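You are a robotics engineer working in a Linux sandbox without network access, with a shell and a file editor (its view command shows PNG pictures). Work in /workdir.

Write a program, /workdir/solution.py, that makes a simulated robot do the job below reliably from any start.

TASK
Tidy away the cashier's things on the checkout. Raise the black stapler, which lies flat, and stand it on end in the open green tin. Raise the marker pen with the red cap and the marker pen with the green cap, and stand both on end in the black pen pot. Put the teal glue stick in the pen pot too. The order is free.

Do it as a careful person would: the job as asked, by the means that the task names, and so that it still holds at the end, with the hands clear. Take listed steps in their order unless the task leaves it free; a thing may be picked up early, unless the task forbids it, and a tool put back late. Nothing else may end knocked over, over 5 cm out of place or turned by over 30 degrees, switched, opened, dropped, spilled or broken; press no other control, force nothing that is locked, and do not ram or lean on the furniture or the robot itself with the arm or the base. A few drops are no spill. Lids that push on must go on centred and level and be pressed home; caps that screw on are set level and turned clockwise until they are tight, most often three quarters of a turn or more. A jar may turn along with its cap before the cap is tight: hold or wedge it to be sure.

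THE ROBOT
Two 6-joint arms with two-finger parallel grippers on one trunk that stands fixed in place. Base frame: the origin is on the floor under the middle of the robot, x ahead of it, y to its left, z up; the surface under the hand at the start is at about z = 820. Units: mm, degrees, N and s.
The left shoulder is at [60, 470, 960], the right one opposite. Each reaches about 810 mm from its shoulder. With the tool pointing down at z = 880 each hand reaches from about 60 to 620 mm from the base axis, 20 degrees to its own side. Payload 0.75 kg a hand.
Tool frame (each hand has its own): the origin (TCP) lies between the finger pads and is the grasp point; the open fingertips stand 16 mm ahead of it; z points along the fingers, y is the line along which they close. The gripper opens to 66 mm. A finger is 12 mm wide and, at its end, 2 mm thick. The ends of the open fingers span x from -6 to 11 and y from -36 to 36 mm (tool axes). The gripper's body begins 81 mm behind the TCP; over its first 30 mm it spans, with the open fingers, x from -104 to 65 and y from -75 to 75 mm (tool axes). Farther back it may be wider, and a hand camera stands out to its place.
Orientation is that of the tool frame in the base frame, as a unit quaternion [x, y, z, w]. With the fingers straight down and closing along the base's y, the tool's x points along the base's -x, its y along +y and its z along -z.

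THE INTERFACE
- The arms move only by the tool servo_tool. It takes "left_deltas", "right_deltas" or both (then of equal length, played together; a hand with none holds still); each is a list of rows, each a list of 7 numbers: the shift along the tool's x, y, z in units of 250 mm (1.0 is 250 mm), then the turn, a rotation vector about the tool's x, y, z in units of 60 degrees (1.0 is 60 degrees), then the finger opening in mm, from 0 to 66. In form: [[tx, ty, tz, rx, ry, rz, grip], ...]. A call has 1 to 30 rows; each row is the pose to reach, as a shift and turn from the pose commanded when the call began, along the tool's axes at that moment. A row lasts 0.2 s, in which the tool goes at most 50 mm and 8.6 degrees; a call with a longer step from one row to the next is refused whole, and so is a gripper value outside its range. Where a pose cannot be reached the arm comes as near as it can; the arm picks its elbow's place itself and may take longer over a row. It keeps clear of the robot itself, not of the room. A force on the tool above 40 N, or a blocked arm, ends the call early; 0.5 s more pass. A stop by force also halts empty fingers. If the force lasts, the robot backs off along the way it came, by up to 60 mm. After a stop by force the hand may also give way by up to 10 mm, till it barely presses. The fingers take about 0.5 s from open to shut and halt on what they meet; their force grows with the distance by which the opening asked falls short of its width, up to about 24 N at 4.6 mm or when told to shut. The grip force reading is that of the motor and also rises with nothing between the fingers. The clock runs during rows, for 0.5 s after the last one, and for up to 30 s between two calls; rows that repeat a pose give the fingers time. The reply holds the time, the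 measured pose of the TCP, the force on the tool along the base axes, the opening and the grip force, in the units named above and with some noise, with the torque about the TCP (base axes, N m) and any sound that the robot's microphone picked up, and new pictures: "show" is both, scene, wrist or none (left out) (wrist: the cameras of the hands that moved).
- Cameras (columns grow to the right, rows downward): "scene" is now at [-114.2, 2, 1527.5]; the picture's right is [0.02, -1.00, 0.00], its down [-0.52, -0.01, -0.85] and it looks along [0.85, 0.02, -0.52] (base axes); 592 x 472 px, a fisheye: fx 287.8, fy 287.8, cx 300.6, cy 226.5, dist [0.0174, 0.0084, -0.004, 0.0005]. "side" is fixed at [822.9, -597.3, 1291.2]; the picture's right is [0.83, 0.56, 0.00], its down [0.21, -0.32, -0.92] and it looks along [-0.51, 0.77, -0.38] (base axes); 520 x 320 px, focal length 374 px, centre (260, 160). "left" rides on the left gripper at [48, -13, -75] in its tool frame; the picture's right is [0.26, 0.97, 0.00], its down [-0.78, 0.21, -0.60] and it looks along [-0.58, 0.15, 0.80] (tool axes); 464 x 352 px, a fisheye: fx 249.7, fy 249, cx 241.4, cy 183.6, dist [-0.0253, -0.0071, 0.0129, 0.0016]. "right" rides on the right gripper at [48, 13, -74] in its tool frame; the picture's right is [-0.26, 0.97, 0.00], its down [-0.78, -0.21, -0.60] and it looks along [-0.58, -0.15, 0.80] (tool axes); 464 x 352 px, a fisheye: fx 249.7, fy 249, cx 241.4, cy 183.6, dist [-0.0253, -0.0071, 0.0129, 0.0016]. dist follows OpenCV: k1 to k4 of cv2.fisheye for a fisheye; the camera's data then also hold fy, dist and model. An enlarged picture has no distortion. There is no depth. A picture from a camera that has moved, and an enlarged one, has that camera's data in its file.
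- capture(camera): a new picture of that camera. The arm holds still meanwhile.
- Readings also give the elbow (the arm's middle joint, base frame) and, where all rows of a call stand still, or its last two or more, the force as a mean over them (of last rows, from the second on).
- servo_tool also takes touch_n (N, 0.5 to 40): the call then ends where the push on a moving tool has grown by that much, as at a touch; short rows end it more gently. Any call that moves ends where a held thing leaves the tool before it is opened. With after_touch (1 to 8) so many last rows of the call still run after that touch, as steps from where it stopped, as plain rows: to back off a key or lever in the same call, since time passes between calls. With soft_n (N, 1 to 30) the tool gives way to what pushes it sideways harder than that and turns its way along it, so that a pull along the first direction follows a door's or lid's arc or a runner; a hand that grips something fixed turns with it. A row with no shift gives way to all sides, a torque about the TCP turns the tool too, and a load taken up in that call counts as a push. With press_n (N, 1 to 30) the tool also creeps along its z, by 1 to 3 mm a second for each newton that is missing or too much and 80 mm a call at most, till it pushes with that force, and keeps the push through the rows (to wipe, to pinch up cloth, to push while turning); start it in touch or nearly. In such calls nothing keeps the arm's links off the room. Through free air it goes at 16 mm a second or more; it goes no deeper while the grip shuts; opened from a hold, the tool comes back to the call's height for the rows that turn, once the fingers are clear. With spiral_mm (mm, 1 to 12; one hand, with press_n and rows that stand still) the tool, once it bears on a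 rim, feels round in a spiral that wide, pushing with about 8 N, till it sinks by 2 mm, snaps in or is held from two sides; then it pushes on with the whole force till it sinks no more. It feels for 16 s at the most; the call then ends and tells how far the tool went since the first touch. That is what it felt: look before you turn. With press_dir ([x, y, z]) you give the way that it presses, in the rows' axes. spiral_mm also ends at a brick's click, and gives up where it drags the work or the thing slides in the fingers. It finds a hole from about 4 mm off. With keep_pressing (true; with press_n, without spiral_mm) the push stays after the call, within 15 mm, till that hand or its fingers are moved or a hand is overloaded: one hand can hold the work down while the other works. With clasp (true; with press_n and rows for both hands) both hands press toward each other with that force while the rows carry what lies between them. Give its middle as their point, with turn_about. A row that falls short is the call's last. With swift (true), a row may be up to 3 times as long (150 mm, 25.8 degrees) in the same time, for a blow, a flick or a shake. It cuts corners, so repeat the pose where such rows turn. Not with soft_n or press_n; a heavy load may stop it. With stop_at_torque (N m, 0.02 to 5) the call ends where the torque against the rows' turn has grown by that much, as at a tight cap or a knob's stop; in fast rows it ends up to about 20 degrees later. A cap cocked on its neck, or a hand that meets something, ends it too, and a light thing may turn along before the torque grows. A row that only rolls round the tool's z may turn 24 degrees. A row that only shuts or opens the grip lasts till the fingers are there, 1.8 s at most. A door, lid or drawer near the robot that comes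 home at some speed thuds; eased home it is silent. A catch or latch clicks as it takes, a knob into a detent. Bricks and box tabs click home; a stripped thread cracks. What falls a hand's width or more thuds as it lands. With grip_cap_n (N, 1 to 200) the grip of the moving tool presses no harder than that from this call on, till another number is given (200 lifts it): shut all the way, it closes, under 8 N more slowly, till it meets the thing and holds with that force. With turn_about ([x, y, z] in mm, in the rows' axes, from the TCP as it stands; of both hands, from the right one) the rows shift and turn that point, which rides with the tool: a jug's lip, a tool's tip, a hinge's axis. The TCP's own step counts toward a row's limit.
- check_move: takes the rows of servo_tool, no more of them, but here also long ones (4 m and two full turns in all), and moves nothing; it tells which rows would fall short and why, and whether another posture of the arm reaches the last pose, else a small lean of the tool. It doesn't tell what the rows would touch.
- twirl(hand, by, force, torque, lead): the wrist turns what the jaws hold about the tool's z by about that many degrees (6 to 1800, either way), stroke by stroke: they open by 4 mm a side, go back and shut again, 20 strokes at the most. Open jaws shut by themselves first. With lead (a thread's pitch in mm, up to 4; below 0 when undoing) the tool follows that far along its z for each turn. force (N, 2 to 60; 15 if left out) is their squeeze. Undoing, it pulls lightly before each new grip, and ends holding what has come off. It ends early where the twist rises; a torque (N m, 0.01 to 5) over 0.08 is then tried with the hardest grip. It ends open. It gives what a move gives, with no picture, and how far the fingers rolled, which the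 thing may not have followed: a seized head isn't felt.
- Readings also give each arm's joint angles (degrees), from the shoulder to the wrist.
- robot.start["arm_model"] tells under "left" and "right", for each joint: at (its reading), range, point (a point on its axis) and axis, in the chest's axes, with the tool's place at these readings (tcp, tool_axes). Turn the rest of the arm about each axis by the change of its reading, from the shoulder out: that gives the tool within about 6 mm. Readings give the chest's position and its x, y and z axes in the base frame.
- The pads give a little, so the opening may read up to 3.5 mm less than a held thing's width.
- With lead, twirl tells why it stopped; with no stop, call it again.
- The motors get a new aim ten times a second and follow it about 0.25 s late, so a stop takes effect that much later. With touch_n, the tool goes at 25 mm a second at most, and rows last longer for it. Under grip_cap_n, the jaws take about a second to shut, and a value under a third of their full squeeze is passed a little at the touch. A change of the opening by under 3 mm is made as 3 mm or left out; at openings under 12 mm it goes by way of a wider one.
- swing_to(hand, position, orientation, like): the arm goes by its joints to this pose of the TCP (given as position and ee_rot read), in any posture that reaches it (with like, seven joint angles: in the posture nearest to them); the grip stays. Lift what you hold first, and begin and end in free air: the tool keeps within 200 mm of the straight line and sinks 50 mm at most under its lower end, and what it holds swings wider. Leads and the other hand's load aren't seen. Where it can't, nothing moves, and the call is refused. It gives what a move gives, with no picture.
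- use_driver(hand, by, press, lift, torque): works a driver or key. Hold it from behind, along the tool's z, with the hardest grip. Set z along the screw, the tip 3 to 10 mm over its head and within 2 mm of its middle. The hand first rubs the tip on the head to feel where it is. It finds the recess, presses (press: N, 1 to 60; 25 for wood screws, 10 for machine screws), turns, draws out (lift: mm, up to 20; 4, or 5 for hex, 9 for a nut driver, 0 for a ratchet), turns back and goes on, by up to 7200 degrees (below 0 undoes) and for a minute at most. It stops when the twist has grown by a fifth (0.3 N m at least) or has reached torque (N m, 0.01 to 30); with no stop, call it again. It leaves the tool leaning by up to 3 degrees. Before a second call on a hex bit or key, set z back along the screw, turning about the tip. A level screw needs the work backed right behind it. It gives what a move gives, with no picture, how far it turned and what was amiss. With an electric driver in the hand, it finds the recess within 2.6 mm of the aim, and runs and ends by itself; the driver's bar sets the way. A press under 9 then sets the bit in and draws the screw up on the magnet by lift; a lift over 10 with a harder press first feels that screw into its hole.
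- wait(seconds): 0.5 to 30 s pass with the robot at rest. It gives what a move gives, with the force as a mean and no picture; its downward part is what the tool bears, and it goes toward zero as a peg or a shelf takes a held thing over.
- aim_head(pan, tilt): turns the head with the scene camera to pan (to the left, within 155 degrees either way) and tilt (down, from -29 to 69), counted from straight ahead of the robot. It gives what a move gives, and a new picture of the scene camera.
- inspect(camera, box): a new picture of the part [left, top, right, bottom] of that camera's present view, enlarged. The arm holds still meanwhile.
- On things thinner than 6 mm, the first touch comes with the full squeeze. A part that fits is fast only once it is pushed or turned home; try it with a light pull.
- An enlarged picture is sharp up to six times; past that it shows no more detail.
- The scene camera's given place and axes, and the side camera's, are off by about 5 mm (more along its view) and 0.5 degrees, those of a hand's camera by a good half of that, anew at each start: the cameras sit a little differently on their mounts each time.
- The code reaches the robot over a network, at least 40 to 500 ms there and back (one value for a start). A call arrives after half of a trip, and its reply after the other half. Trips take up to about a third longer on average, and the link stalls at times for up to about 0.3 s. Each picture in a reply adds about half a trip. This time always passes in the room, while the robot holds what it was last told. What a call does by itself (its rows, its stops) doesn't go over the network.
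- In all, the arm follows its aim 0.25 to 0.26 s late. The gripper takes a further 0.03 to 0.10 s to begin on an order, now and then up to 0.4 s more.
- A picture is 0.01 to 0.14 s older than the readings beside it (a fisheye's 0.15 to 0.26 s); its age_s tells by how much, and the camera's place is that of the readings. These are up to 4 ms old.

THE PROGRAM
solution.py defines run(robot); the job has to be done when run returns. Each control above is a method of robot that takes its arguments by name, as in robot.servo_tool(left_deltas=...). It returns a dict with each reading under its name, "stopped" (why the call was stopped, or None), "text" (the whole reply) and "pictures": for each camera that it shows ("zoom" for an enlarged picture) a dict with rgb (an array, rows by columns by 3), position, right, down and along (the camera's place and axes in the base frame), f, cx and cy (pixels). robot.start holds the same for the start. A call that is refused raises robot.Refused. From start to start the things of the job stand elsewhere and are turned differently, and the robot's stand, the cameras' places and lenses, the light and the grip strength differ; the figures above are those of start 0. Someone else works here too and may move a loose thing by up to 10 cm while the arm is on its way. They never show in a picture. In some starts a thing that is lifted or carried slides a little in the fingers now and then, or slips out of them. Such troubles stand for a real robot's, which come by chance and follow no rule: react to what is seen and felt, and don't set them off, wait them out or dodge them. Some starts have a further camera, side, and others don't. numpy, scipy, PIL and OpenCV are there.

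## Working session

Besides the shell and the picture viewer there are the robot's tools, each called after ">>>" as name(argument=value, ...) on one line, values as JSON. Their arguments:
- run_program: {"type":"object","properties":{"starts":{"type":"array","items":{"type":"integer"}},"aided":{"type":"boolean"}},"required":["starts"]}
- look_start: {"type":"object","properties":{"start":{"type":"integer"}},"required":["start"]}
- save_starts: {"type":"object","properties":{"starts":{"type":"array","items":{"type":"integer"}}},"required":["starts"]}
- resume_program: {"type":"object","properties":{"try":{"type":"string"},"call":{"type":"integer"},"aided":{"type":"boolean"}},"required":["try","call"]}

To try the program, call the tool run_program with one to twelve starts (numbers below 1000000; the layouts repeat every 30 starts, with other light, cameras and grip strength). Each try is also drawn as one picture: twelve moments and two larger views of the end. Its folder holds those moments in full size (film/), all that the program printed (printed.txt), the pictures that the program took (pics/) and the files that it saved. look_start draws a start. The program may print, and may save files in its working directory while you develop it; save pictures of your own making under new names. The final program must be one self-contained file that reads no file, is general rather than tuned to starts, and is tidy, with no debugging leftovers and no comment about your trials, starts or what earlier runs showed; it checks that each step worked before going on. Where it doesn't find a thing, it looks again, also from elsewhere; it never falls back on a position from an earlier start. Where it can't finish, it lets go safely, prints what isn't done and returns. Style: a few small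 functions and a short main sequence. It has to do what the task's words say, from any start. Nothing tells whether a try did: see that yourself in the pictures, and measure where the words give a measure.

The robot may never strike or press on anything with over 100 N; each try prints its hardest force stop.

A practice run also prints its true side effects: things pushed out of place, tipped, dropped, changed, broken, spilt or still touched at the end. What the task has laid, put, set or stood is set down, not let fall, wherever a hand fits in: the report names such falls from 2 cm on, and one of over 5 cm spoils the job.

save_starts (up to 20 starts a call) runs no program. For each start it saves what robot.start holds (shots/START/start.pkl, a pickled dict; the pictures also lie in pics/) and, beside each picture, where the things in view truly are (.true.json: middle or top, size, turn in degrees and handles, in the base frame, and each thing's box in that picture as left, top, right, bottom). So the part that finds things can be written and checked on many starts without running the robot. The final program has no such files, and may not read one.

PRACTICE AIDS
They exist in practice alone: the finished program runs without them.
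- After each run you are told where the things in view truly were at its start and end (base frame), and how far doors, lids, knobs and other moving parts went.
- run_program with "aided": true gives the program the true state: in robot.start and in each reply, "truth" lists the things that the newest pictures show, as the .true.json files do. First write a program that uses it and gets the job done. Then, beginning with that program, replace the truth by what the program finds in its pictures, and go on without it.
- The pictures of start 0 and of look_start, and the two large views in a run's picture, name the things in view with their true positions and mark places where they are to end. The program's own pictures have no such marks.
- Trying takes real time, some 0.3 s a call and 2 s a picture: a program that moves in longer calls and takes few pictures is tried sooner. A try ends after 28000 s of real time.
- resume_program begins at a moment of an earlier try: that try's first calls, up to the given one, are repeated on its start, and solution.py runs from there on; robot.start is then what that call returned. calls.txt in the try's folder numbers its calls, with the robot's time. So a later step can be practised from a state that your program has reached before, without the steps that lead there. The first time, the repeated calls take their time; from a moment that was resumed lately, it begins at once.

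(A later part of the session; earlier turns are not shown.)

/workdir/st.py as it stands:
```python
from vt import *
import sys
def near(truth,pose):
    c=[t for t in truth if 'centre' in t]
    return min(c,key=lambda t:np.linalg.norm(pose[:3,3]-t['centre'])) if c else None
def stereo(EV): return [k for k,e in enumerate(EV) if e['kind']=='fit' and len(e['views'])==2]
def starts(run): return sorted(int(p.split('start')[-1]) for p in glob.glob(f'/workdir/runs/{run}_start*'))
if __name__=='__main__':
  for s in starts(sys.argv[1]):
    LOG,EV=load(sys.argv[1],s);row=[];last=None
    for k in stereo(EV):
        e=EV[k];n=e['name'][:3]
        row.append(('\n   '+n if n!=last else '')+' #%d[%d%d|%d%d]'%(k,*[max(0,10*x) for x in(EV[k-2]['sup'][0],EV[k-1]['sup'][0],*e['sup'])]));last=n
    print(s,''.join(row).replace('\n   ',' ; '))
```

```bash
cd /workdir && cat src/40_room.py src/50_arm.py src/60_plan.py
```

```text
# ---------------------------------------------------------------- free space

CELL = 4.0
ROOM_CORNER, ROOM_SIZE = np.array([100, -900, TABLE]), (200, 450, 105)
CELLS = ROOM_CORNER + CELL * np.c_[np.indices(ROOM_SIZE[:2]).reshape(2, -1).T, np.zeros(ROOM_SIZE[0] * ROOM_SIZE[1])]
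FAR = 48.0


def cell_of(points):
    index = np.clip((points - ROOM_CORNER) / CELL + 0.5, 0, np.subtract(ROOM_SIZE, 1)).astype(int)
    return tuple(np.moveaxis(index, -1, 0))


def morph(mask, operation, size):
    return cv2.morphologyEx(mask.astype(np.uint8), operation, np.ones((size, size))) > 0


def counter_depth(bare):
    """How far each cell lies inside the counter, which is the biggest bare patch and has a straight front edge."""
    patches = ndimage.label(morph(bare, cv2.MORPH_OPEN, 9)[:110])[0]
    patch = patches == np.bincount(patches.ravel())[1:].argmax() + 1
    middle, cells = np.arange(130, 320), np.argwhere(patch.T).astype(np.int32)
    front = np.poly1d(np.polyfit(middle, patch.argmax(0)[middle], 1))
    hull = cv2.convexHull(cells[cells[:, 1] >= front(cells[:, 0])])
    counter = cv2.fillConvexPoly(np.zeros(bare.shape, np.uint8), hull, 1)
    return ndimage.distance_transform_edt(np.maximum.accumulate(counter)) * CELL


def clutter(view, things):
    """For each cell, the most that an unknown thing can rise there, and how far the cell lies inside the counter."""
    def at(mask, height):
        u, v = view.pixels(CELLS + Z * height)
        return ndimage.map_coordinates(mask, [v, u], order=0, mode="nearest").reshape(ROOM_SIZE[:2])

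    known = view.cover([moved(t.pose, t.points) for t in things if t.pose is not None], 12)
    contrast = ndimage.morphological_gradient(np.nan_to_num(view.maps[..., PALE]), 3)
    busy = (~(view.maps[..., BARE] > 0.5) | (contrast > 0.45)) & ~known
    inside = counter_depth(~at(busy, 0))
    busy = morph(morph(busy, cv2.MORPH_CLOSE, 5), cv2.MORPH_OPEN, 4)
    columns = [at(busy, 0) & (inside > 24)] + [at(busy | known, height) for height in range(10, 340, 10)]
    return 10.0 * np.cumprod(columns, 0).sum(0), inside


class Room:
    """Distances to what stands on the counter, leaving out the thing in hand."""

    def __init__(self, heights, inside, things):
        self.inside, heights = inside, heights.copy()
        for thing in things:
            points = moved(thing.pose, thing.skin_points)
            np.maximum.at(heights, cell_of(points)[:2], points[:, 2] - TABLE)
        layers = np.stack([cv2.distanceTransform((heights <= CELL * k).astype(np.uint8), cv2.DIST_L2, 5)
                           for k in range(ROOM_SIZE[2])], -1).clip(0, FAR / CELL) ** 2
        self.field = layers.copy()
        for k in range(1, int(FAR / CELL)):
            np.minimum(self.field[..., k:], layers[..., :-k] + k * k, out=self.field[..., k:])
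        self.field = np.sqrt(self.field) * CELL - CELL / 2

    def gap(self, poses, points, counter=True):
        """The least clearance of the points at each pose."""
        points = moved(poses, points)
        gap = self.field[cell_of(points)].min(-1)
        return np.minimum(gap, points[..., 2].min(-1) - TABLE) if counter else gap


# ---------------------------------------------------------------- arms and cameras

UPPER_ARM, FOREARM, HAND = np.array([59.5, 0, 300]), 300.0, 199.8
JOINT_LOW, JOINT_HIGH = np.array([-172, -95, 32, -174, 5, -174]), np.array([172, 69, 165, 174, 123, 174])
ROW_TURNS = np.array([3, 2.5, 3, 6, 5, 7])
OPEN = 66.0


class Arm:
    """One arm. Joint angles are those of the right arm; the left one's are mirrored."""

    def __init__(self, robot, name):
        self.robot, self.name, side = robot, name, 1 if name == "left" else -1
        self.shoulder = np.array([60, 470 * side, 960])
        self.mirror = np.array([-side, 1, 1, -side, 1, -side])
        self.rest = shift([260, 470 * side, 1130]) @ turn(Y, 180)
        self.opening, self.has_stalled = OPEN, False
        self.read(robot.start)
        self.aim = self.pose
        self.mount = inverse(self.pose) @ camera_pose(robot.start["pictures"][name])

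    def read(self, reply):
        self.pose = shift(reply[self.name + "_position"])
        self.pose[:3, :3] = Rotation.from_quat(reply[self.name + "_ee_rot"]).as_matrix()
        self.joints = np.delete(reply[self.name + "_joint angles"], 2) * self.mirror
        self.width, self.upthrust = reply[self.name + "_gripper_width"], reply[self.name + "_wrist_force"][2]
        if reply.get("stopped"):
            self.aim = self.pose
            self.has_stalled |= "force" in reply["stopped"]
            raise Setback(reply["stopped"].split(";")[0])

    def command(self, tool, aim, **arguments):
        try:
            reply = tool(**arguments)
        except self.robot.Refused as refusal:
            raise Setback(refusal) from refusal
        self.aim = aim
        self.read(reply)

    def forward(self, joints):
        q = np.moveaxis(joints, -1, 0)
        return (shift(self.shoulder) @ turn(Z, q[0]) @ turn(Y, q[1]) @ shift(UPPER_ARM) @ turn(Y, q[2])
                @ shift(FOREARM * Z) @ turn(Z, q[3]) @ turn(Y, q[4]) @ turn(Z, q[5]) @ shift(HAND * Z))

    def solve(self, poses):
        """The joint angles for these poses; a pose out of reach gives a straight elbow."""
        x, y, z = np.moveaxis(poses[..., :3, 3] - HAND * poses[..., :3, 2] - self.shoulder, -1, 0)
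        upper, crank = np.linalg.norm(UPPER_ARM), np.arctan2(UPPER_ARM[0], UPPER_ARM[2])
        bend = np.arccos(np.clip((x * x + y * y + z * z - upper ** 2 - FOREARM ** 2) / (2 * upper * FOREARM), -1, 1))
        lean = np.arctan2(np.hypot(x, y), z) - np.arctan2(FOREARM * np.sin(bend), upper + FOREARM * np.cos(bend))
        q = np.degrees([np.arctan2(y, x), lean - crank, bend + crank])
        m = turn(Y, -q[1] - q[2]) @ turn(Z, -q[0]) @ poses
        wrist = [np.arctan2(m[..., 1, 2], m[..., 0, 2]), np.arccos(m[..., 2, 2].clip(-1, 1)),
                 np.arctan2(m[..., 2, 1], -m[..., 2, 0])]
        return np.stack([*q, *np.degrees(wrist)], -1)

    def send(self, poses):
        """Command these poses, one per row."""
        for first in range(0, len(poses), 18):
            steps = inverse(self.aim) @ poses[first:first + 18]
            rows = np.c_[steps[:, :3, 3] / 250, rotvec(steps) / 60, np.full(len(steps), self.opening)]
            self.command(self.robot.servo_tool, self.aim @ steps[-1], **{self.name + "_deltas": rows.tolist()})

    def follow(self, path, speed):
        """Run along a path of joint angles at up to speed mm per row, commanding ahead by the joints' lag."""
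        lag, commands = self.solve(self.aim) - self.joints, [self.solve(self.aim)]
        for joints, step in zip(path[1:], np.diff(path, axis=0) * len(path)):
            falling, rising = lags(joints)
            if abs(path[-1] - path[0]).max() > 3:
                lag = lag.clip(falling, rising)
            lag = np.select([step > 0.25, step < -0.25], [np.maximum(lag, rising), np.minimum(lag, falling)], lag)
            commands.append(joints + lag)
        commands = np.array(commands)
        poses = self.forward(commands)
        steps = inverse(poses[:-1]) @ poses[1:]
        rows = np.max([np.linalg.norm(steps[:, :3, 3], axis=1) / speed, np.linalg.norm(rotvec(steps), axis=1) / 7.5,
                       (abs(np.diff(commands, axis=0)) / ROW_TURNS).max(1)], 0)
        rows = np.r_[0, np.cumsum(rows + 1e-6)]
        marks = np.linspace(0, rows[-1], int(rows[-1]) + 2)[1:]
        self.send(self.forward(np.transpose([np.interp(marks, rows, column) for column in commands.T])))

    def draw_in(self):
        """Where a stretched arm tends to stall, bend it by shoulder and elbow in turn, lest their friction add up."""
        for _ in range(3):
            if self.has_stalled and friction(self.joints) > 29:
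                for turns in [0, -9, -1, 0, 0, 0], [0, 1, 9, 0, 0, 0]:
                    self.follow(self.joints + np.linspace(0, turns, 9), 25)

    def slide(self, goal, speed=12):
        """One straight move of the tool."""
        share = np.linspace(0, 1, 9)[:, None]
        poses = (shift(share * (goal - self.pose)[:3, 3]) @ self.pose @ spin(share * rotvec(inverse(self.pose) @ goal)))
        path = self.solve(poses)
        if not np.isfinite(strain(path[-1])) or abs(np.diff(path, axis=0)).max() > 30:
            raise Setback(f"the {self.name} hand cannot reach")
        self.follow(path, speed)

    def settle(self, goal, within=2.5, speed=12):
        """Slide to goal and correct until the tool is there or bears on something; tell whether it bears."""
        for _ in range(5):
            self.slide(goal, speed)
            if self.bearing() or (np.linalg.norm((goal - self.pose)[:3, 3] * [1, 1, 0.7]) < within
                                  and np.linalg.norm(rotvec(inverse(self.pose) @ goal)) < within / 2):
                break
        return self.bearing()

    def lower(self, goal, beyond=0):
        """Go down to goal and beyond, the last of the way in short steps; ease off where the tool comes to bear."""
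        for rise in (14, *range(9, -1 - beyond, -3)):
            if rise < (self.pose - goal)[2, 3] and self.settle(shift(rise * Z) @ goal, within=3 if rise > 9 else 4):
                return self.send(shift([4 * Z]) @ self.aim)

    def bearing(self):
        """Whether the tool rests on something, so that the shoulder trails by more than its friction explains."""
        excess = (self.solve(self.aim) - self.joints - lags(self.joints)[1])[1]
        return self.upthrust > 14 or excess > (0.7 if self.upthrust > 6 else 1.8)

    def set_jaws(self, opening):
        self.opening = opening
        self.send(np.array([self.aim] * 3))

    def holds(self):
        return self.opening == 0 and self.width > 6

    def swing(self, pose):
        self.command(self.robot.swing_to, pose, hand=self.name, position=pose[:3, 3].tolist(),
                     orientation=Rotation.from_matrix(pose[:3, :3]).as_quat().tolist(),
                     like=np.insert(self.solve(pose) * self.mirror, 2, 0).tolist())

    def lookout(self, target):
        """A high pose from which the hand's camera looks down on target."""
        x, y, z = target - self.shoulder
        out = np.clip(np.hypot(x, y) - 430, 110, 330)
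        tilt = np.degrees(np.arctan2(np.hypot(x, y) - out, 420 - z)) - 12
        return (shift(self.shoulder) @ turn(Z, np.degrees(np.arctan2(y, x))) @ shift([out, 0, 420])
                @ turn(Y, 180 - tilt) @ shift(HAND * Z))

    def blocks(self):
        return [moved(self.pose, part) for part in fingers(self.width) + HAND_BODY]

    def look(self, target, size):
        view = zoom(self.robot, self.name, self.pose @ self.mount, target, size)
        return view.ignore(self.blocks()[:2], 3)


def lags(joints):
    """How far each joint trails its command as its angle falls and as it rises. The arm's weight adds to that."""
    upper, fore = np.radians([joints[1], joints[1] + joints[2]])
    lever = UPPER_ARM @ [np.cos(upper), 0, np.sin(upper)] + 0.8 * FOREARM * np.sin(fore)
    return (np.array([-0.15, -0.45 - lever / 200, -0.85, -0.15, -0.25, -0.25]),
            np.array([0.15, 0.85 - lever / 360, 0.05, 0.15, 0.2, 0.25]))


def friction(joints):
    """The force that the joints' friction can feign. It grows as the arm stretches, and at 40 N it stops a move."""
    elbow, wrist = np.radians([joints[..., 2] - 11, joints[..., 4]])
    return (11 + 1 / np.maximum(np.sin(wrist), 0.1)) / np.sin(elbow / 2)


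def strain(joints):
    """A cost for postures near the arm's limits, infinite beyond them."""
    q = np.moveaxis(joints, -1, 0)
    bend, roll = np.radians(q[4:])
    camera_to_forearm = -0.885 * np.sin(bend) * np.cos(roll) - 0.465 * np.cos(bend)
    cost = (120 * ramp(friction(joints), 22, 66) ** 2.5 + 8 * ramp(q[1], 60, 70) ** 2 + 4 * ramp(q[2], 145, 165) ** 2
            + 16 * ramp(q[4], 35, 5) ** 3 + 8 * ramp(q[4], 110, 123) ** 2
            + 16 * ramp(np.maximum(abs(q[3]), abs(q[5])), 148, 174) ** 2
            + 16 * ramp(camera_to_forearm, 0.75, 0.92) ** 2)
    within = ((joints > JOINT_LOW) & (joints < JOINT_HIGH)).all(-1) & (camera_to_forearm < 0.92)
    return np.where(within, cost, np.inf)


def camera_pose(picture):
    pose = shift(picture["position"])
    pose[:3, :3] = np.transpose([picture["right"], picture["down"], picture["along"]])
    return pose


def zoom(robot, camera, pose, target, size):
    """An enlarged view about size mm across around target, from the fisheye camera that stands at pose."""
    lens = robot.start["pictures"][camera]
    ray = moved(inverse(pose), target[None])[0]
    centre = [lens["cx"], lens["cy"]] + lens["f"] * np.arccos(unit(ray)[2]) * unit(ray[:2])
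    limits = np.array(lens["rgb"].shape[1::-1])
    reach = min(lens["f"] * np.arctan(size / 2 / np.linalg.norm(ray)), limits.min() / 2)
    centre = np.clip(centre, reach, limits - reach)
    box = np.r_[centre - reach, centre + reach].astype(int).tolist()
    return View(robot.inspect(camera=camera, box=box)["pictures"]["zoom"])


# ---------------------------------------------------------------- planning
# A grip is the tool's pose in the frame of the thing, and its end (1 or -1) is the end of the thing that goes on top.

Grip = namedtuple("Grip", "pose end cost")
Plan = namedtuple("Plan", "cost thing room arm grip grasp goal relay", defaults=[None] * 5)


def shortfall(value, wanted, least):
    """A cost that grows from 0 at wanted to 10 at least, and is infinite below."""
    return np.where(value >= least, 10 * ramp(value, wanted, least) ** 2, np.inf)


def grips(thing):
    """Ways to take a thing near one end, with the hand leaning out over that end."""
    rest, upright = thing.rest, stands(thing.pose)
    level = np.eye(4) if upright else inverse(spin(rotvec(rest.pose)))
    for along, tilt, flip in product(rest.grips, range(-7, 85 if upright else 50, 7), (1, -1)):
        end = np.sign(along)
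        pose = turn(Y, 180 + end * tilt) @ turn(Z, 90 + 90 * end * flip)
        depth = rest.bite + moved(pose, FINGERTIP)[:, 2].min()
        cost = abs(abs(along) - rest.grips[0]) / 5 + (end < 0) + 1.5 * thing.tries * RANDOM.random()
        yield Grip(level @ shift([along, rest.offset, -depth]) @ pose, end, cost)


def viewpoint(grip, share=1.0):
    """The move back from the grasp that brings the thing into the view of the hand's camera."""
    camera_on_top = grip.pose[0, 0] * grip.end > 0
    return shift(share * np.array([-8, 0, -115] if camera_on_top else [55, 0, -95]))


def opening_for(thing):
    return min(thing.rest.width + 34, OPEN)


def grasps(thing, grip, poses):
    """Tool poses that take the thing at these poses, kept off the counter."""
    tools = poses @ grip.pose
    lift = np.maximum(TABLE + 1 - moved(tools, np.concatenate(fingers(thing.rest.width)))[..., 2].min(-1), 0)
    return shift(np.multiply.outer(lift, Z)) @ tools


def pick_costs(arm, room, thing, grip, poses):
    """The tool poses for taking the thing from each of these poses, and their costs."""
    tools = grasps(thing, grip, poses)
    stages = np.stack([tools, shift(40 * Z) @ tools, tools @ viewpoint(grip, 0.5), tools @ viewpoint(grip)])
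    joints = arm.solve(stages)
    cost = strain(joints).max(0)
    cost[abs(joints - joints[0]).max((0, 2)) > 60] = np.inf
    ok = np.isfinite(cost)
    cost[ok] += (shortfall(room.gap(stages[:, ok], hand_points(opening_for(thing)), False).min(0), 30, 3)
                 + shortfall(room.gap(stages[:, ok], np.concatenate(HAND_BODY)).min(0), 30, 8))
    return tools, cost


def approaches(thing, grip):
    """Poses into which the closing fingers can turn the thing, each offering another way to it, and their costs."""
    if stands(thing.pose):
        return thing.pose @ turn(X, np.arange(0, 360, 15)), 0
    angles = grid(range(-30, 31, 15), range(-32, 33, 8))
    swivel, roll = angles.T if thing.round else angles.T / 2
    pinch = shift((thing.pose @ grip.pose)[:3, 3])
    return pinch @ turn(Z, swivel) @ inverse(pinch) @ thing.pose @ turn(X, roll), angles ** 2 @ [0.014, 0.01]


def slots(thing, things):
    """The best bearings and stances in the container, with costs. While more is to come, things go in snugly."""
    if not thing.round:
        return np.zeros((1, 3)), np.zeros(1)
    mates = [t for t in things if t.home is thing.home and t is not thing]
    snug = -0.1 if all(t.stowed for t in mates) else 0.4
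    options = []
    for bearing, (rank, stance) in product(range(0, 360, 15), enumerate(thing.stances)):
        axis = thing.home.pose[:2, 3] + np.outer(stance, turn(Z, bearing)[:2, 0])
        gap = min([np.linalg.norm(axis[:, None] - moved(t.pose, np.linspace(-X, X, 20) * t.half)[:, :2], axis=-1).min()
                   - t.radius - thing.radius for t in mates if t.stowed], default=12)
        options.append((2 * rank ** 2 + ((12 - gap) ** 2 / 5 if gap < 12 else snug * (gap - 12)), bearing, *stance))
    options = np.array(sorted(options))
    options = options[options[:, 0] <= options[7, 0]]
    return options[:, 1:], options[:, 0] - options[0, 0]


def foot(thing, end):
    """The middle of the thing's lower end, in its own frame."""
    points = thing.skin_points[-end * thing.skin_points[:, 0] > thing.half - 15]
    return np.r_[-end * thing.half, (points.min(0) + points.max(0))[1:] / 2]


def stowed_poses(thing, end, bearing, at_floor, at_rim, heading, spare):
    """The thing's poses over its container, at the rim and inside, spare mm above the container's floor."""
    home = thing.home
    frame = shift(np.r_[home.pose[:2, 3], TABLE]) @ turn(Z, bearing)
    lean = np.degrees(np.arctan2(at_rim - at_floor, 2 * home.half))
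    stance = turn(Y, lean) @ turn(Z, heading - bearing) @ turn(Y, -90) @ turn(Z, 90 - 90 * end)
    entry = np.multiply.outer(np.minimum(at_floor, at_rim), X) + (2 * home.half + 12) * Z
    floor = np.multiply.outer(at_floor, X) + np.multiply.outer(home.floor + spare, Z)
    over = [shift(entry + rise * Z) @ stance @ shift(-foot(thing, end)) for rise in (38 if thing.round else 24, 0)]
    return frame @ np.stack(over + [shift(floor) @ stance @ shift(end * thing.half * X)])


def hiding(eye, target, points):
    """A cost for points that stand in the way between an eye and its target."""
    ray = unit(eye - target)[..., None, :]
    offsets = points - target[..., None, :]
    along = np.maximum((offsets * ray).sum(-1, keepdims=True), 0)
    return ramp(np.linalg.norm(offsets - along * ray, axis=-1).min(-1), 45, 10)


def stow_costs(cell, arm, room, thing, grip):
    """Goals for standing the thing in its container, the tool poses over them and their costs."""
    places, costs = slots(thing, cell.things)
    ways = grid(range(0, 360, 12), (-1, 9))
    goals = np.array([(*place, *way) for place, way in product(places, ways)])
    poses = stowed_poses(thing, grip.end, *goals.T)
    tools = poses @ grip.pose
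    joints = arm.solve(tools)
    cost = strain(joints).max(0) + np.repeat(costs, len(ways)) + goals[:, -1] / 2
    cost[abs(joints - joints[0]).max((0, 2)) > 60] = np.inf
    for blocked in thing.blocked_goals:
        cost += 10 * ramp(np.linalg.norm((goals - blocked + 180) % 360 - 180, axis=1), 45, 0)
    ok = np.isfinite(cost)
    pinch, body = np.concatenate(fingers(thing.rest.width + 8)), np.concatenate(HAND_BODY)
    cost[ok] += shortfall(room.gap(tools[2, ok], pinch), 9, -1) + shortfall(room.gap(tools[:, ok], body).min(0), 35, 10)
    eyes = cell.head[:3, 3], (cell.other(arm).lookout(thing.home.pose[:3, 3]) @ arm.mount)[:3, 3]
    for eye, (depth, weight) in product(eyes, [(0, 1), (thing.half, 4), (thing.half + 60, 4)]):
        cost[ok] += weight * hiding(eye, poses[0, ok, :3, 3] - depth * Z, moved(tools[0, ok], body[::3]))
    return goals, tools[0], cost


def free_poses(thing, room):
    """A choice of poses on the counter between the arms that leave room around the thing."""
    spots = grid(range(280, 530, 20), range(-330, 331, 20), [TABLE])
    poses = (shift(spots)[:, None] @ turn(Z, np.arange(0, 360, 20)) @ thing.rest.pose).reshape(-1, 4, 4)
    inside = room.inside[cell_of(moved(poses, thing.points))[:2]].min(1)
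    free = poses[(room.gap(poses, thing.points, False) > 30) & (inside > (50 if thing.round else 28))]
    return free[np.argsort(abs(free[:, 1, 3]) + RANDOM.uniform(0, 900, len(free)))[:900]]


def make_plan(cell, thing):
    """The cheapest way into the container or, where there is no good one, to a spot from which there is."""
    room, options = cell.room(without=thing), []
    plan = Plan(np.inf, thing, room)
    for arm, grip in product(cell.arms, list(grips(thing))):
        poses, awkwardness = approaches(thing, grip)
        grasp, pick = pick_costs(arm, room, thing, grip, poses)
        pick += awkwardness
        goals, tools, stow = stow_costs(cell, arm, room, thing, grip)
        cost = grip.cost + pick[:, None] + stow + abs(arm.solve(grasp)[:, None] - arm.solve(tools)).max(-1) / 120
        if cost.min() < plan.cost:
            i, j = np.unravel_index(cost.argmin(), cost.shape)
            plan = Plan(cost.min(), thing, room, arm, grip, grasp[i], goals[j], False)
        if np.isfinite(min(pick.min(), stow.min())):
            options.append((arm, grip, grasp[pick.argmin()], grip.cost + pick.min(), grip.cost + stow.min()))
    return plan if plan.cost < 16 else min([plan, *relays(thing, room, options)], key=lambda plan: plan.cost)


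def relays(thing, room, options):
    """For each way to take the thing, the plan to set it down where the rest of the job costs least."""
    poses = free_poses(thing, room)
    if not options or not len(poses):
        return
    landings = [pick_costs(arm, room, thing, grip, poses)[1] for arm, grip, *_ in options]
    onward = np.min([landing + stow for landing, (*_, stow) in zip(landings, options)], 0)
    if stands(thing.pose):
        onward = np.where((poses[:, None, :2, 3] == poses[:, :2, 3]).all(-1), onward, np.inf).min(1)
    for landing, (arm, grip, grasp, pick, _) in zip(landings, options):
        cost = 10 + pick + landing + onward
        yield Plan(cost.min(), thing, room, arm, grip, grasp, poses[cost.argmin()], True)


def route(arm, room, goal, load=np.zeros((0, 3))):
    """A path of joint angles to the goal pose that arcs over what is in the way and keeps a load over the counter."""
    share = np.linspace(0, 1, 31)[:, None]
    arc, onward = np.sin(np.pi / 2 * ramp(np.minimum(share, 1 - share), 0, 0.3)), (1 - np.cos(np.pi * share)) / 2
    bends = grid([0], range(-48, 17, 8), range(-36, 25, 12), [0], [0], [0])
    paths = arm.joints + onward * (arm.solve(goal) - arm.joints) + arc * bends[:, None]
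    poses = arm.forward(paths)
    gap = room.gap(poses, np.r_[hand_points(arm.width), load])
    wanted = np.minimum(FAR - CELL, np.minimum(gap[:, :1] + 200 * share.T, gap[:, -1:] + 200 * (1 - share.T)))
    cost = (np.maximum(wanted - gap, 0) ** 2).sum(1) / 30 + np.linalg.norm(bends, axis=1) / 12
    cost += np.minimum(strain(paths), 100).mean(1) + ramp(poses[..., 0, 3], 230, 130).mean(1) * 10
    if len(load):
        middle = moved(poses, load.mean(0, keepdims=True))[..., 0, :]
        cost += (15 * ramp(room.inside[cell_of(middle)[:2]], 100, 0) + (middle[..., 2] - TABLE) / 40).mean(1)
    best = cost.argmin()
    if (gap[best] < np.minimum(wanted[best] - 8, 10)).any():
        raise Setback(f"no free way for the {arm.name} arm")
    return paths[best]
```

```bash
cd /workdir && cat devwrap.py chk.py ed.py tr.py
```

```text
# ================================================================ DEV WRAPPER (not part of the final program)
import pickle, traceback, time as _time
np.set_printoptions(precision=1, suppress=True, linewidth=200)
LOG, EV, NOW = [], [], {'clock': 0.0, 'truth': None}
_out = open('dev.txt', 'w')
def note(*a):
    print('%6.1f c%d' % (NOW['clock'], len(LOG)), *a, file=_out, flush=True)
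class Spy:
    def __init__(s, r): s.r = r; s.start = dict(r.start); s.Refused = r.Refused; NOW['truth'] = s.start.pop('truth', None)
    def __getattr__(s, name):
        def call(**kw):
            r = dict(getattr(s.r, name)(**kw)); truth = r.pop('truth', None)
            NOW['clock'] = r.get('clock', NOW['clock'])
            if truth: NOW['truth'] = truth
            LOG.append(dict(name=name, kw=kw, r={k: v for k, v in r.items() if k != 'pictures'}, truth=truth,
                            pics={c: {**p, 'rgb': cv2.imencode('.jpg', p['rgb'], [cv2.IMWRITE_JPEG_QUALITY, 94, cv2.IMWRITE_JPEG_SAMPLING_FACTOR, cv2.IMWRITE_JPEG_SAMPLING_FACTOR_444])[1]} for c, p in (r.get('pictures') or {}).items()}))
            for p in (r.get('pictures') or {}).values(): p['call'] = len(LOG)
            if r.get('stopped'): note('STOP', r['stopped'])
            if 'ound' in r.get('text', '') and 'thud' in r.get('text', ''): note('SOUND', r['text'][-200:])
            return r
        return call
_vinit = View.__init__
def _vi(s, p): _vinit(s, p); s.call = p.get('call')
View.__init__ = _vi
def _vd(v): return dict(call=v.call, eye=v.eye, axes=v.axes, lens=v.lens, nan=np.packbits(np.isnan(v.maps[..., 1])))
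def _name(shape):
    return next(t.name for t in NOW['cell'].things if t.shape is shape)
def _truth(name):
    T = NOW['truth'] or []
    key = {'green tin': ('coffee tin', 'grounds tin'), 'pen pot': ('pen pot',), 'red marker': ('marker pen',), 'green marker': ('marker pen',)}.get(name, (name,))
    return [t for t in T if t['name'] in key]
def _cmp(name, pose):
    c = [t for t in _truth(name) if 'centre' in t]
    if not c: return ''
    t = min(c, key=lambda t: np.linalg.norm(pose[:3, 3] - t['centre']))
    return 'err %s tilt %s yaw %s' % (pose[:3, 3] - t['centre'], t.get('tilt'), t.get('yaw'))
_fit, _depth = fit, [0]
def fit(shape, views, guess, spread, pivot=None):
    pose = _fit(shape, views, guess, spread, pivot)
    if not _depth[0]:
        n = _name(shape); su = [support(shape, v, pose) for v in views]
        EV.append(dict(kind='fit', name=n, views=[_vd(v) for v in views], guess=guess, spread=spread, pivot=pivot, pose=pose, sup=su, truth=_truth(n), arms=[(a.pose, a.width) for a in NOW['cell'].arms]))
        note('  fit#%d' % (len(EV) - 1), n, 'd', (pose - guess)[:3, 3], 'rot', rotvec(pose @ inverse(guess)), 'sup', np.round(su, 2).tolist(), _cmp(n, pose))
    return pose
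_find_near = find_near
def find_near(thing, view, centre):
    _depth[0] += 1; s = _find_near(thing, view, centre); _depth[0] -= 1
    EV.append(dict(kind='find', name=thing.name, views=[_vd(view)], centre=centre, pose=s.pose, sup=[s.support], truth=_truth(thing.name), arms=[(a.pose, a.width) for a in NOW['cell'].arms]))
    note('  find#%d' % (len(EV) - 1), thing.name, s.pose[:3, 3], 'd', s.pose[:3, 3] - centre, 'x', s.pose[:3, 0] * 10, 'sup %.2f' % s.support, _cmp(thing.name, s.pose))
    return s
_find_inside = find_inside
def find_inside(thing, view):
    _depth[0] += 1; s = _find_inside(thing, view); _depth[0] -= 1
    EV.append(dict(kind='inside', name=thing.name, views=[_vd(view)], home=thing.home.pose, last=thing.pose, pose=s.pose, sup=[s.support], truth=_truth(thing.name)))
    note('  inside#%d' % (len(EV) - 1), thing.name, 'x', s.pose[:3, 0] * 10, 'sup %.2f' % s.support, _cmp(thing.name, s.pose))
    return s
_sinit = Setback.__init__
def _si(s, *a): _sinit(s, *a); note('SETBACK', *a)
Setback.__init__ = _si
_make_plan = make_plan
def make_plan(cell, thing):
    t0 = _time.time(); p = _make_plan(cell, thing); cost = p.cost
    EV.append(dict(kind='plan', name=thing.name, things=[(t.pose, t.stowed, [r is t.rest for r in t.rests]) for t in cell.things], clutter=[np.float16(a) for a in cell.clutter], head=cell.head))
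    if not np.isfinite(cost): note('NOPLAN#%d' % (len(EV) - 1), thing.name)
    else: note('PLAN#%d' % (len(EV) - 1), thing.name, p.arm.name, 'cost %.1f e%+d s%d t%d %s' % (cost, p.grip.end, abs(p.grip.pose[0, 3]), round(np.degrees(np.arcsin(-p.grip.pose[0, 2] * p.grip.end))), 'A' if p.grip.pose[0, 0] * p.grip.end > 0 else 'B'), 'r%.0f y%.0f' % (abs(np.degrees(np.arcsin(p.grasp[2, 1]))), abs(np.degrees(np.arcsin(p.grasp[:3, 1] @ thing.pose[:3, 0])))), 'RELAY %s' % p.goal[:3, 3] if p.relay else p.goal, '%.1fs' % (_time.time() - t0))
    return p
_settle = Arm.settle
def _st(s, goal, *a, **k):
    n = len(LOG); b = _settle(s, goal, *a, **k)
    note('  settle', s.name[0], 'n', len(LOG) - n, 'goal', goal[:3, 3], 'err', (s.pose - goal)[:3, 3], 'rot %.1f' % np.linalg.norm(rotvec(inverse(goal) @ s.pose)), 'e2 %.2f' % (s.solve(s.aim) - s.joints - lags(s.joints)[1])[1], 'BEAR' if b else '', 'F', LOG[-1]['r'].get(s.name + '_wrist_force'), 'w', s.width)
    return b
Arm.settle = _st
_grip = Arm.set_jaws
def _gr(s, o):
    _grip(s, o); note('  grip', s.name[0], '%.0f' % o, 'w', s.width, 'f', LOG[-1]['r'].get(s.name + '_grasp_force'))
Arm.set_jaws = _gr
_cinit = Cell.__init__
def _ci(s, r): NOW['cell'] = s; _cinit(s, r)
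Cell.__init__ = _ci
_run = run
def run(robot):
    try: _run(Spy(robot))
    except BaseException:
        note(traceback.format_exc()); raise
    finally: note('END'); pickle.dump((LOG, EV), open('log.pkl', 'wb'))
# end state + setbacks per run, from the logs
from vt import *
from st import starts
import sys,re
for run in sys.argv[1:]:
  for s in starts(run):
    L=open(f'runs/{run}_start{s}/dev.txt').read()
    plans=re.findall(r'PLAN#\d+ (\w{3})\w*(?: \w+)? (l|r)\w+ cost (\S+)(.*)',L)
    sb=[re.sub(r'the |stopped in row \d+ ','',x)[:38] for x in re.findall(r'SETBACK (.*)',L)]
    last={}
    for m in re.finditer(r'inside#\d+ (\w{3}).* sup (\S+) .*?tilt (\S+)',L): last[m.group(1)]='%s/%s'%m.group(2,3)
    print(s,' '.join('%s%s%.0f%s'%(n,h.upper(),float(c),'>' if 'RELAY' in r else '') for n,h,c,r in plans),'|',' '.join(last.values()),'|',sb or '')
def sub(f,a,b):
    f='/workdir/src/'+[n for n in __import__('os').listdir('/workdir/src') if n.startswith(str(f))][0]
    s=open(f).read(); assert s.count(a)==1,(f,a,s.count(a)); open(f,'w').write(s.replace(a,b))
# truth trace: tr.py run start from to name...
from vt import *
import sys
LOG,EV=load(sys.argv[1],sys.argv[2])
for i in range(int(sys.argv[3]),int(sys.argv[4])+1):
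    e=LOG[i-1]
    if e['name']=='inspect': continue
    h=e['kw'].get('hand') or ('left' if 'left_deltas' in e['kw'] else 'right');r=e['r']
    print(i,r['clock'],h[0],len(e['kw'].get(h+'_deltas',[])),np.round(r[h+'_position']).astype(int),'w',r[h+'_gripper_width'],'F',np.round(r[h+'_wrist_force']).astype(int),[l for l in r['text'].split('\n') if 'sound' in l])
```

```bash
cd /workdir && grep -n "STOP\|SETBACK\|grip \|PLAN" runs/023_start102/dev.txt | cut -c1-220 | head -60
```

```text
8:   5.3 c17 PLAN#7 stapler right cost 43.1 e-1 s38 t35 A r12 y7 RELAY [ 340. -270.  850.] 22.0s
9:   5.3 c17 PLAN#8 glue stick right cost 2.8 e+1 s37 t70 A r0 y0 [90. 21. 13. 96. -1.] 19.4s
18:  57.4 c27   grip r 0 w 23.3 f 33.3
34:  82.7 c45   grip r 36 w 36.0 f 0.0
42:  99.2 c59 PLAN#24 stapler left cost 19.9 e+1 s20 t-7 B r0 y0 RELAY [360. 110. 850.] 14.9s
52: 135.7 c71   grip l 0 w 30.2 f 33.0
60: 155.6 c85   grip l 64 w 64.1 f 0.1
67: 166.6 c97 PLAN#33 stapler right cost 12.0 e+1 s20 t21 A r4 y0 [ 0.  0.  0. 60. -1.] 2.0s
77: 193.6 c109   grip r 0 w 31.2 f 33.1
92: 226.1 c128 SETBACK the right hand cannot reach
97: 229.5 c131 STOP stopped in row 4 (right hand): the force on the tool passed its limit at 40 N (the readings are from after the stop); the commanded pose is now the measured one
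98: 229.5 c131 SETBACK stopped in row 4 (right hand): the force on the tool passed its limit at 40 N (the readings are from after the stop)
103: 233.0 c134 STOP stopped in row 3 (right hand): the force on the tool passed its limit at 40 N (the readings are from after the stop); the commanded pose is now the measured one
104: 233.0 c134 SETBACK stopped in row 3 (right hand): the force on the tool passed its limit at 40 N (the readings are from after the stop)
105: 234.9 c135 STOP stopped in row 4 (right hand): the force on the tool passed its limit at 40 N (the readings are from after the stop); the commanded pose is now the measured one
106: 234.9 c135 SETBACK stopped in row 4 (right hand): the force on the tool passed its limit at 40 N (the readings are from after the stop)
107: 236.7 c136 STOP stopped in row 5 (right hand): the force on the tool passed its limit at 40 N (the readings are from after the stop); the commanded pose is now the measured one
108: 236.7 c136 SETBACK stopped in row 5 (right hand): the force on the tool passed its limit at 40 N (the readings are from after the stop)
109: 238.5 c137 STOP stopped in row 5 (right hand): the force on the tool passed its limit at 40 N (the readings are from after the stop); the commanded pose is now the measured one
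110: 238.5 c137 SETBACK stopped in row 5 (right hand): the force on the tool passed its limit at 40 N (the readings are from after the stop)
111: 240.2 c138 STOP stopped in row 4 (right hand): the force on the tool passed its limit at 40 N (the readings are from after the stop); the commanded pose is now the measured one
112: 240.2 c138 SETBACK stopped in row 4 (right hand): the force on the tool passed its limit at 40 N (the readings are from after the stop)
113: 241.8 c139 STOP stopped in row 5 (right hand): the force on the tool passed its limit at 40 N (the readings are from after the stop); the commanded pose is now the measured one
114: 241.8 c139 SETBACK stopped in row 5 (right hand): the force on the tool passed its limit at 40 N (the readings are from after the stop)
115: 241.8 c139 SETBACK the right hand cannot reach
151: 377.1 c193 NOPLAN#91 stapler
152: 377.1 c193 PLAN#92 red marker right cost 1.9 e-1 s47 t21 A r0 y0 [315.  16.  23. 132.  -1.] 4.9s
162: 399.1 c204   grip r 32 w 31.9 f 0.0
167: 404.9 c210   grip r 0 w 15.6 f 32.8
183: 430.0 c228   grip r 26 w 26.4 f 0.1
211: 525.7 c268 NOPLAN#128 stapler
212: 525.7 c268 PLAN#129 green marker left cost 1.8 e+1 s47 t21 A r0 y0 [195.  16.  23. 252.  -1.] 4.9s
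222: 546.7 c279   grip l 32 w 32.2 f 0.0
225: 550.7 c283   grip l 0 w 18.7 f 33.5
240: 576.4 c300   grip l 30 w 30.7 f 0.1
272: 673.3 c345 NOPLAN#169 stapler
```

```bash
cd /workdir && grep -n "STOP\|SETBACK\|grip \|PLAN\|find#.*stapler" runs/023_start112/dev.txt | cut -c1-200 | head -60
```

```text
6:   5.3 c12   find#5 stapler [419.2  64.7 850.1] d [ 2.2 -1.3  0.1] x [-2.8  9.6 -0. ] sup 0.86 err [ 8.2  6.7 14.1] tilt 0 yaw 106.0
10:   5.3 c19 PLAN#9 stapler left cost 31.6 e+1 s20 t35 B r0 y0 RELAY [460. 110. 850.] 18.1s
20:  50.1 c31   grip l 0 w 30.0 f 25.2
28:  68.2 c44   grip l 64 w 63.8 f 0.0
31:  79.0 c51   find#14 stapler [464.3 111.5 850.1] d [4.3 1.5 0.1] x [5.1 8.6 0. ] sup 0.83 err [ 8.3  6.5 14.1] tilt 0 yaw 59.0
35:  79.0 c55 PLAN#18 stapler right cost 20.8 e-1 s20 t42 A r4 y0 RELAY [ 460. -250.  850.] 13.6s
39: 105.7 c60 SETBACK the stapler is not where it was
42: 116.1 c67   find#23 stapler [515.9 182.1 850.1] d [51.6 70.6 -0. ] x [ 5.2  8.5 -0. ] sup 0.81 err [ 9.9  9.1 14.1] tilt 0 yaw 58.0
46: 116.1 c71 PLAN#27 stapler left cost 37.3 e-1 s20 t-7 B r4 y0 RELAY [460. 110. 850.] 11.2s
56: 151.2 c83   grip l 0 w 29.1 f 25.5
64: 164.4 c94   grip l 64 w 64.4 f 0.1
67: 176.1 c102   find#32 stapler [476.6 129.4 850. ] d [16.6 19.4  0. ] x [ 5.2  8.5 -0. ] sup 0.84 err [ 8.6  7.4 14. ] tilt 0 yaw 58.0
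71: 176.1 c106 PLAN#36 stapler right cost 28.6 e-1 s20 t49 A r4 y0 RELAY [ 460. -250.  850.] 9.9s
81: 211.5 c118   grip r 0 w 30.5 f 24.7
88: 228.3 c129   grip r 64 w 64.4 f 0.1
91: 238.6 c137   find#41 stapler [ 462.5 -254.9  850. ] d [ 2.5 -4.9  0. ] x [ 9.  -4.3  0. ] sup 0.90 err [ 9.5  1.1 14. ] tilt 0 yaw -26.0
95: 238.6 c141 PLAN#45 stapler right cost 6.6 e-1 s38 t14 B r0 y0 [ 0.  0.  0. 60. -1.] 3.9s
105: 264.6 c153   grip r 0 w 30.0 f 24.7
128: 299.9 c179   grip r 44 w 44.8 f 0.1
136: 315.1 c192 PLAN#67 glue stick right cost 3.2 e+1 s42 t63 B r0 y0 [45. 21. 13. 36. -1.] 6.7s
146: 342.3 c203   grip r 0 w 23.5 f 25.2
162: 365.1 c220   grip r 36 w 36.1 f 0.0
170: 380.1 c233 PLAN#83 red marker right cost 27.4 e-1 s20 t-7 A r24 y0 RELAY [ 480. -230.  829.] 8.4s
180: 414.6 c248   grip r 32 w 31.6 f 0.0
184: 419.4 c253   grip r 0 w 15.7 f 25.2
190: 438.6 c264   grip r 52 w 51.5 f 0.0
197: 447.7 c275 PLAN#92 red marker right cost 1.7 e+1 s47 t14 A r0 y0 [150.  16.  23. 108.  -1.] 4.0s
207: 472.0 c286   grip r 32 w 31.6 f 0.1
212: 477.6 c292   grip r 0 w 18.5 f 24.8
232: 505.1 c314   grip r 30 w 29.4 f 0.0
248: 521.2 c337 PLAN#119 green marker left cost 9.6 e+1 s47 t21 A r0 y0 [270.  19.  23. 288.  -1.] 4.0s
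258: 559.1 c349   grip l 32 w 32.2 f 0.1
263: 564.7 c355   grip l 0 w 19.3 f 24.7
282: 592.4 c375   grip l 31 w 30.5 f 0.0
```

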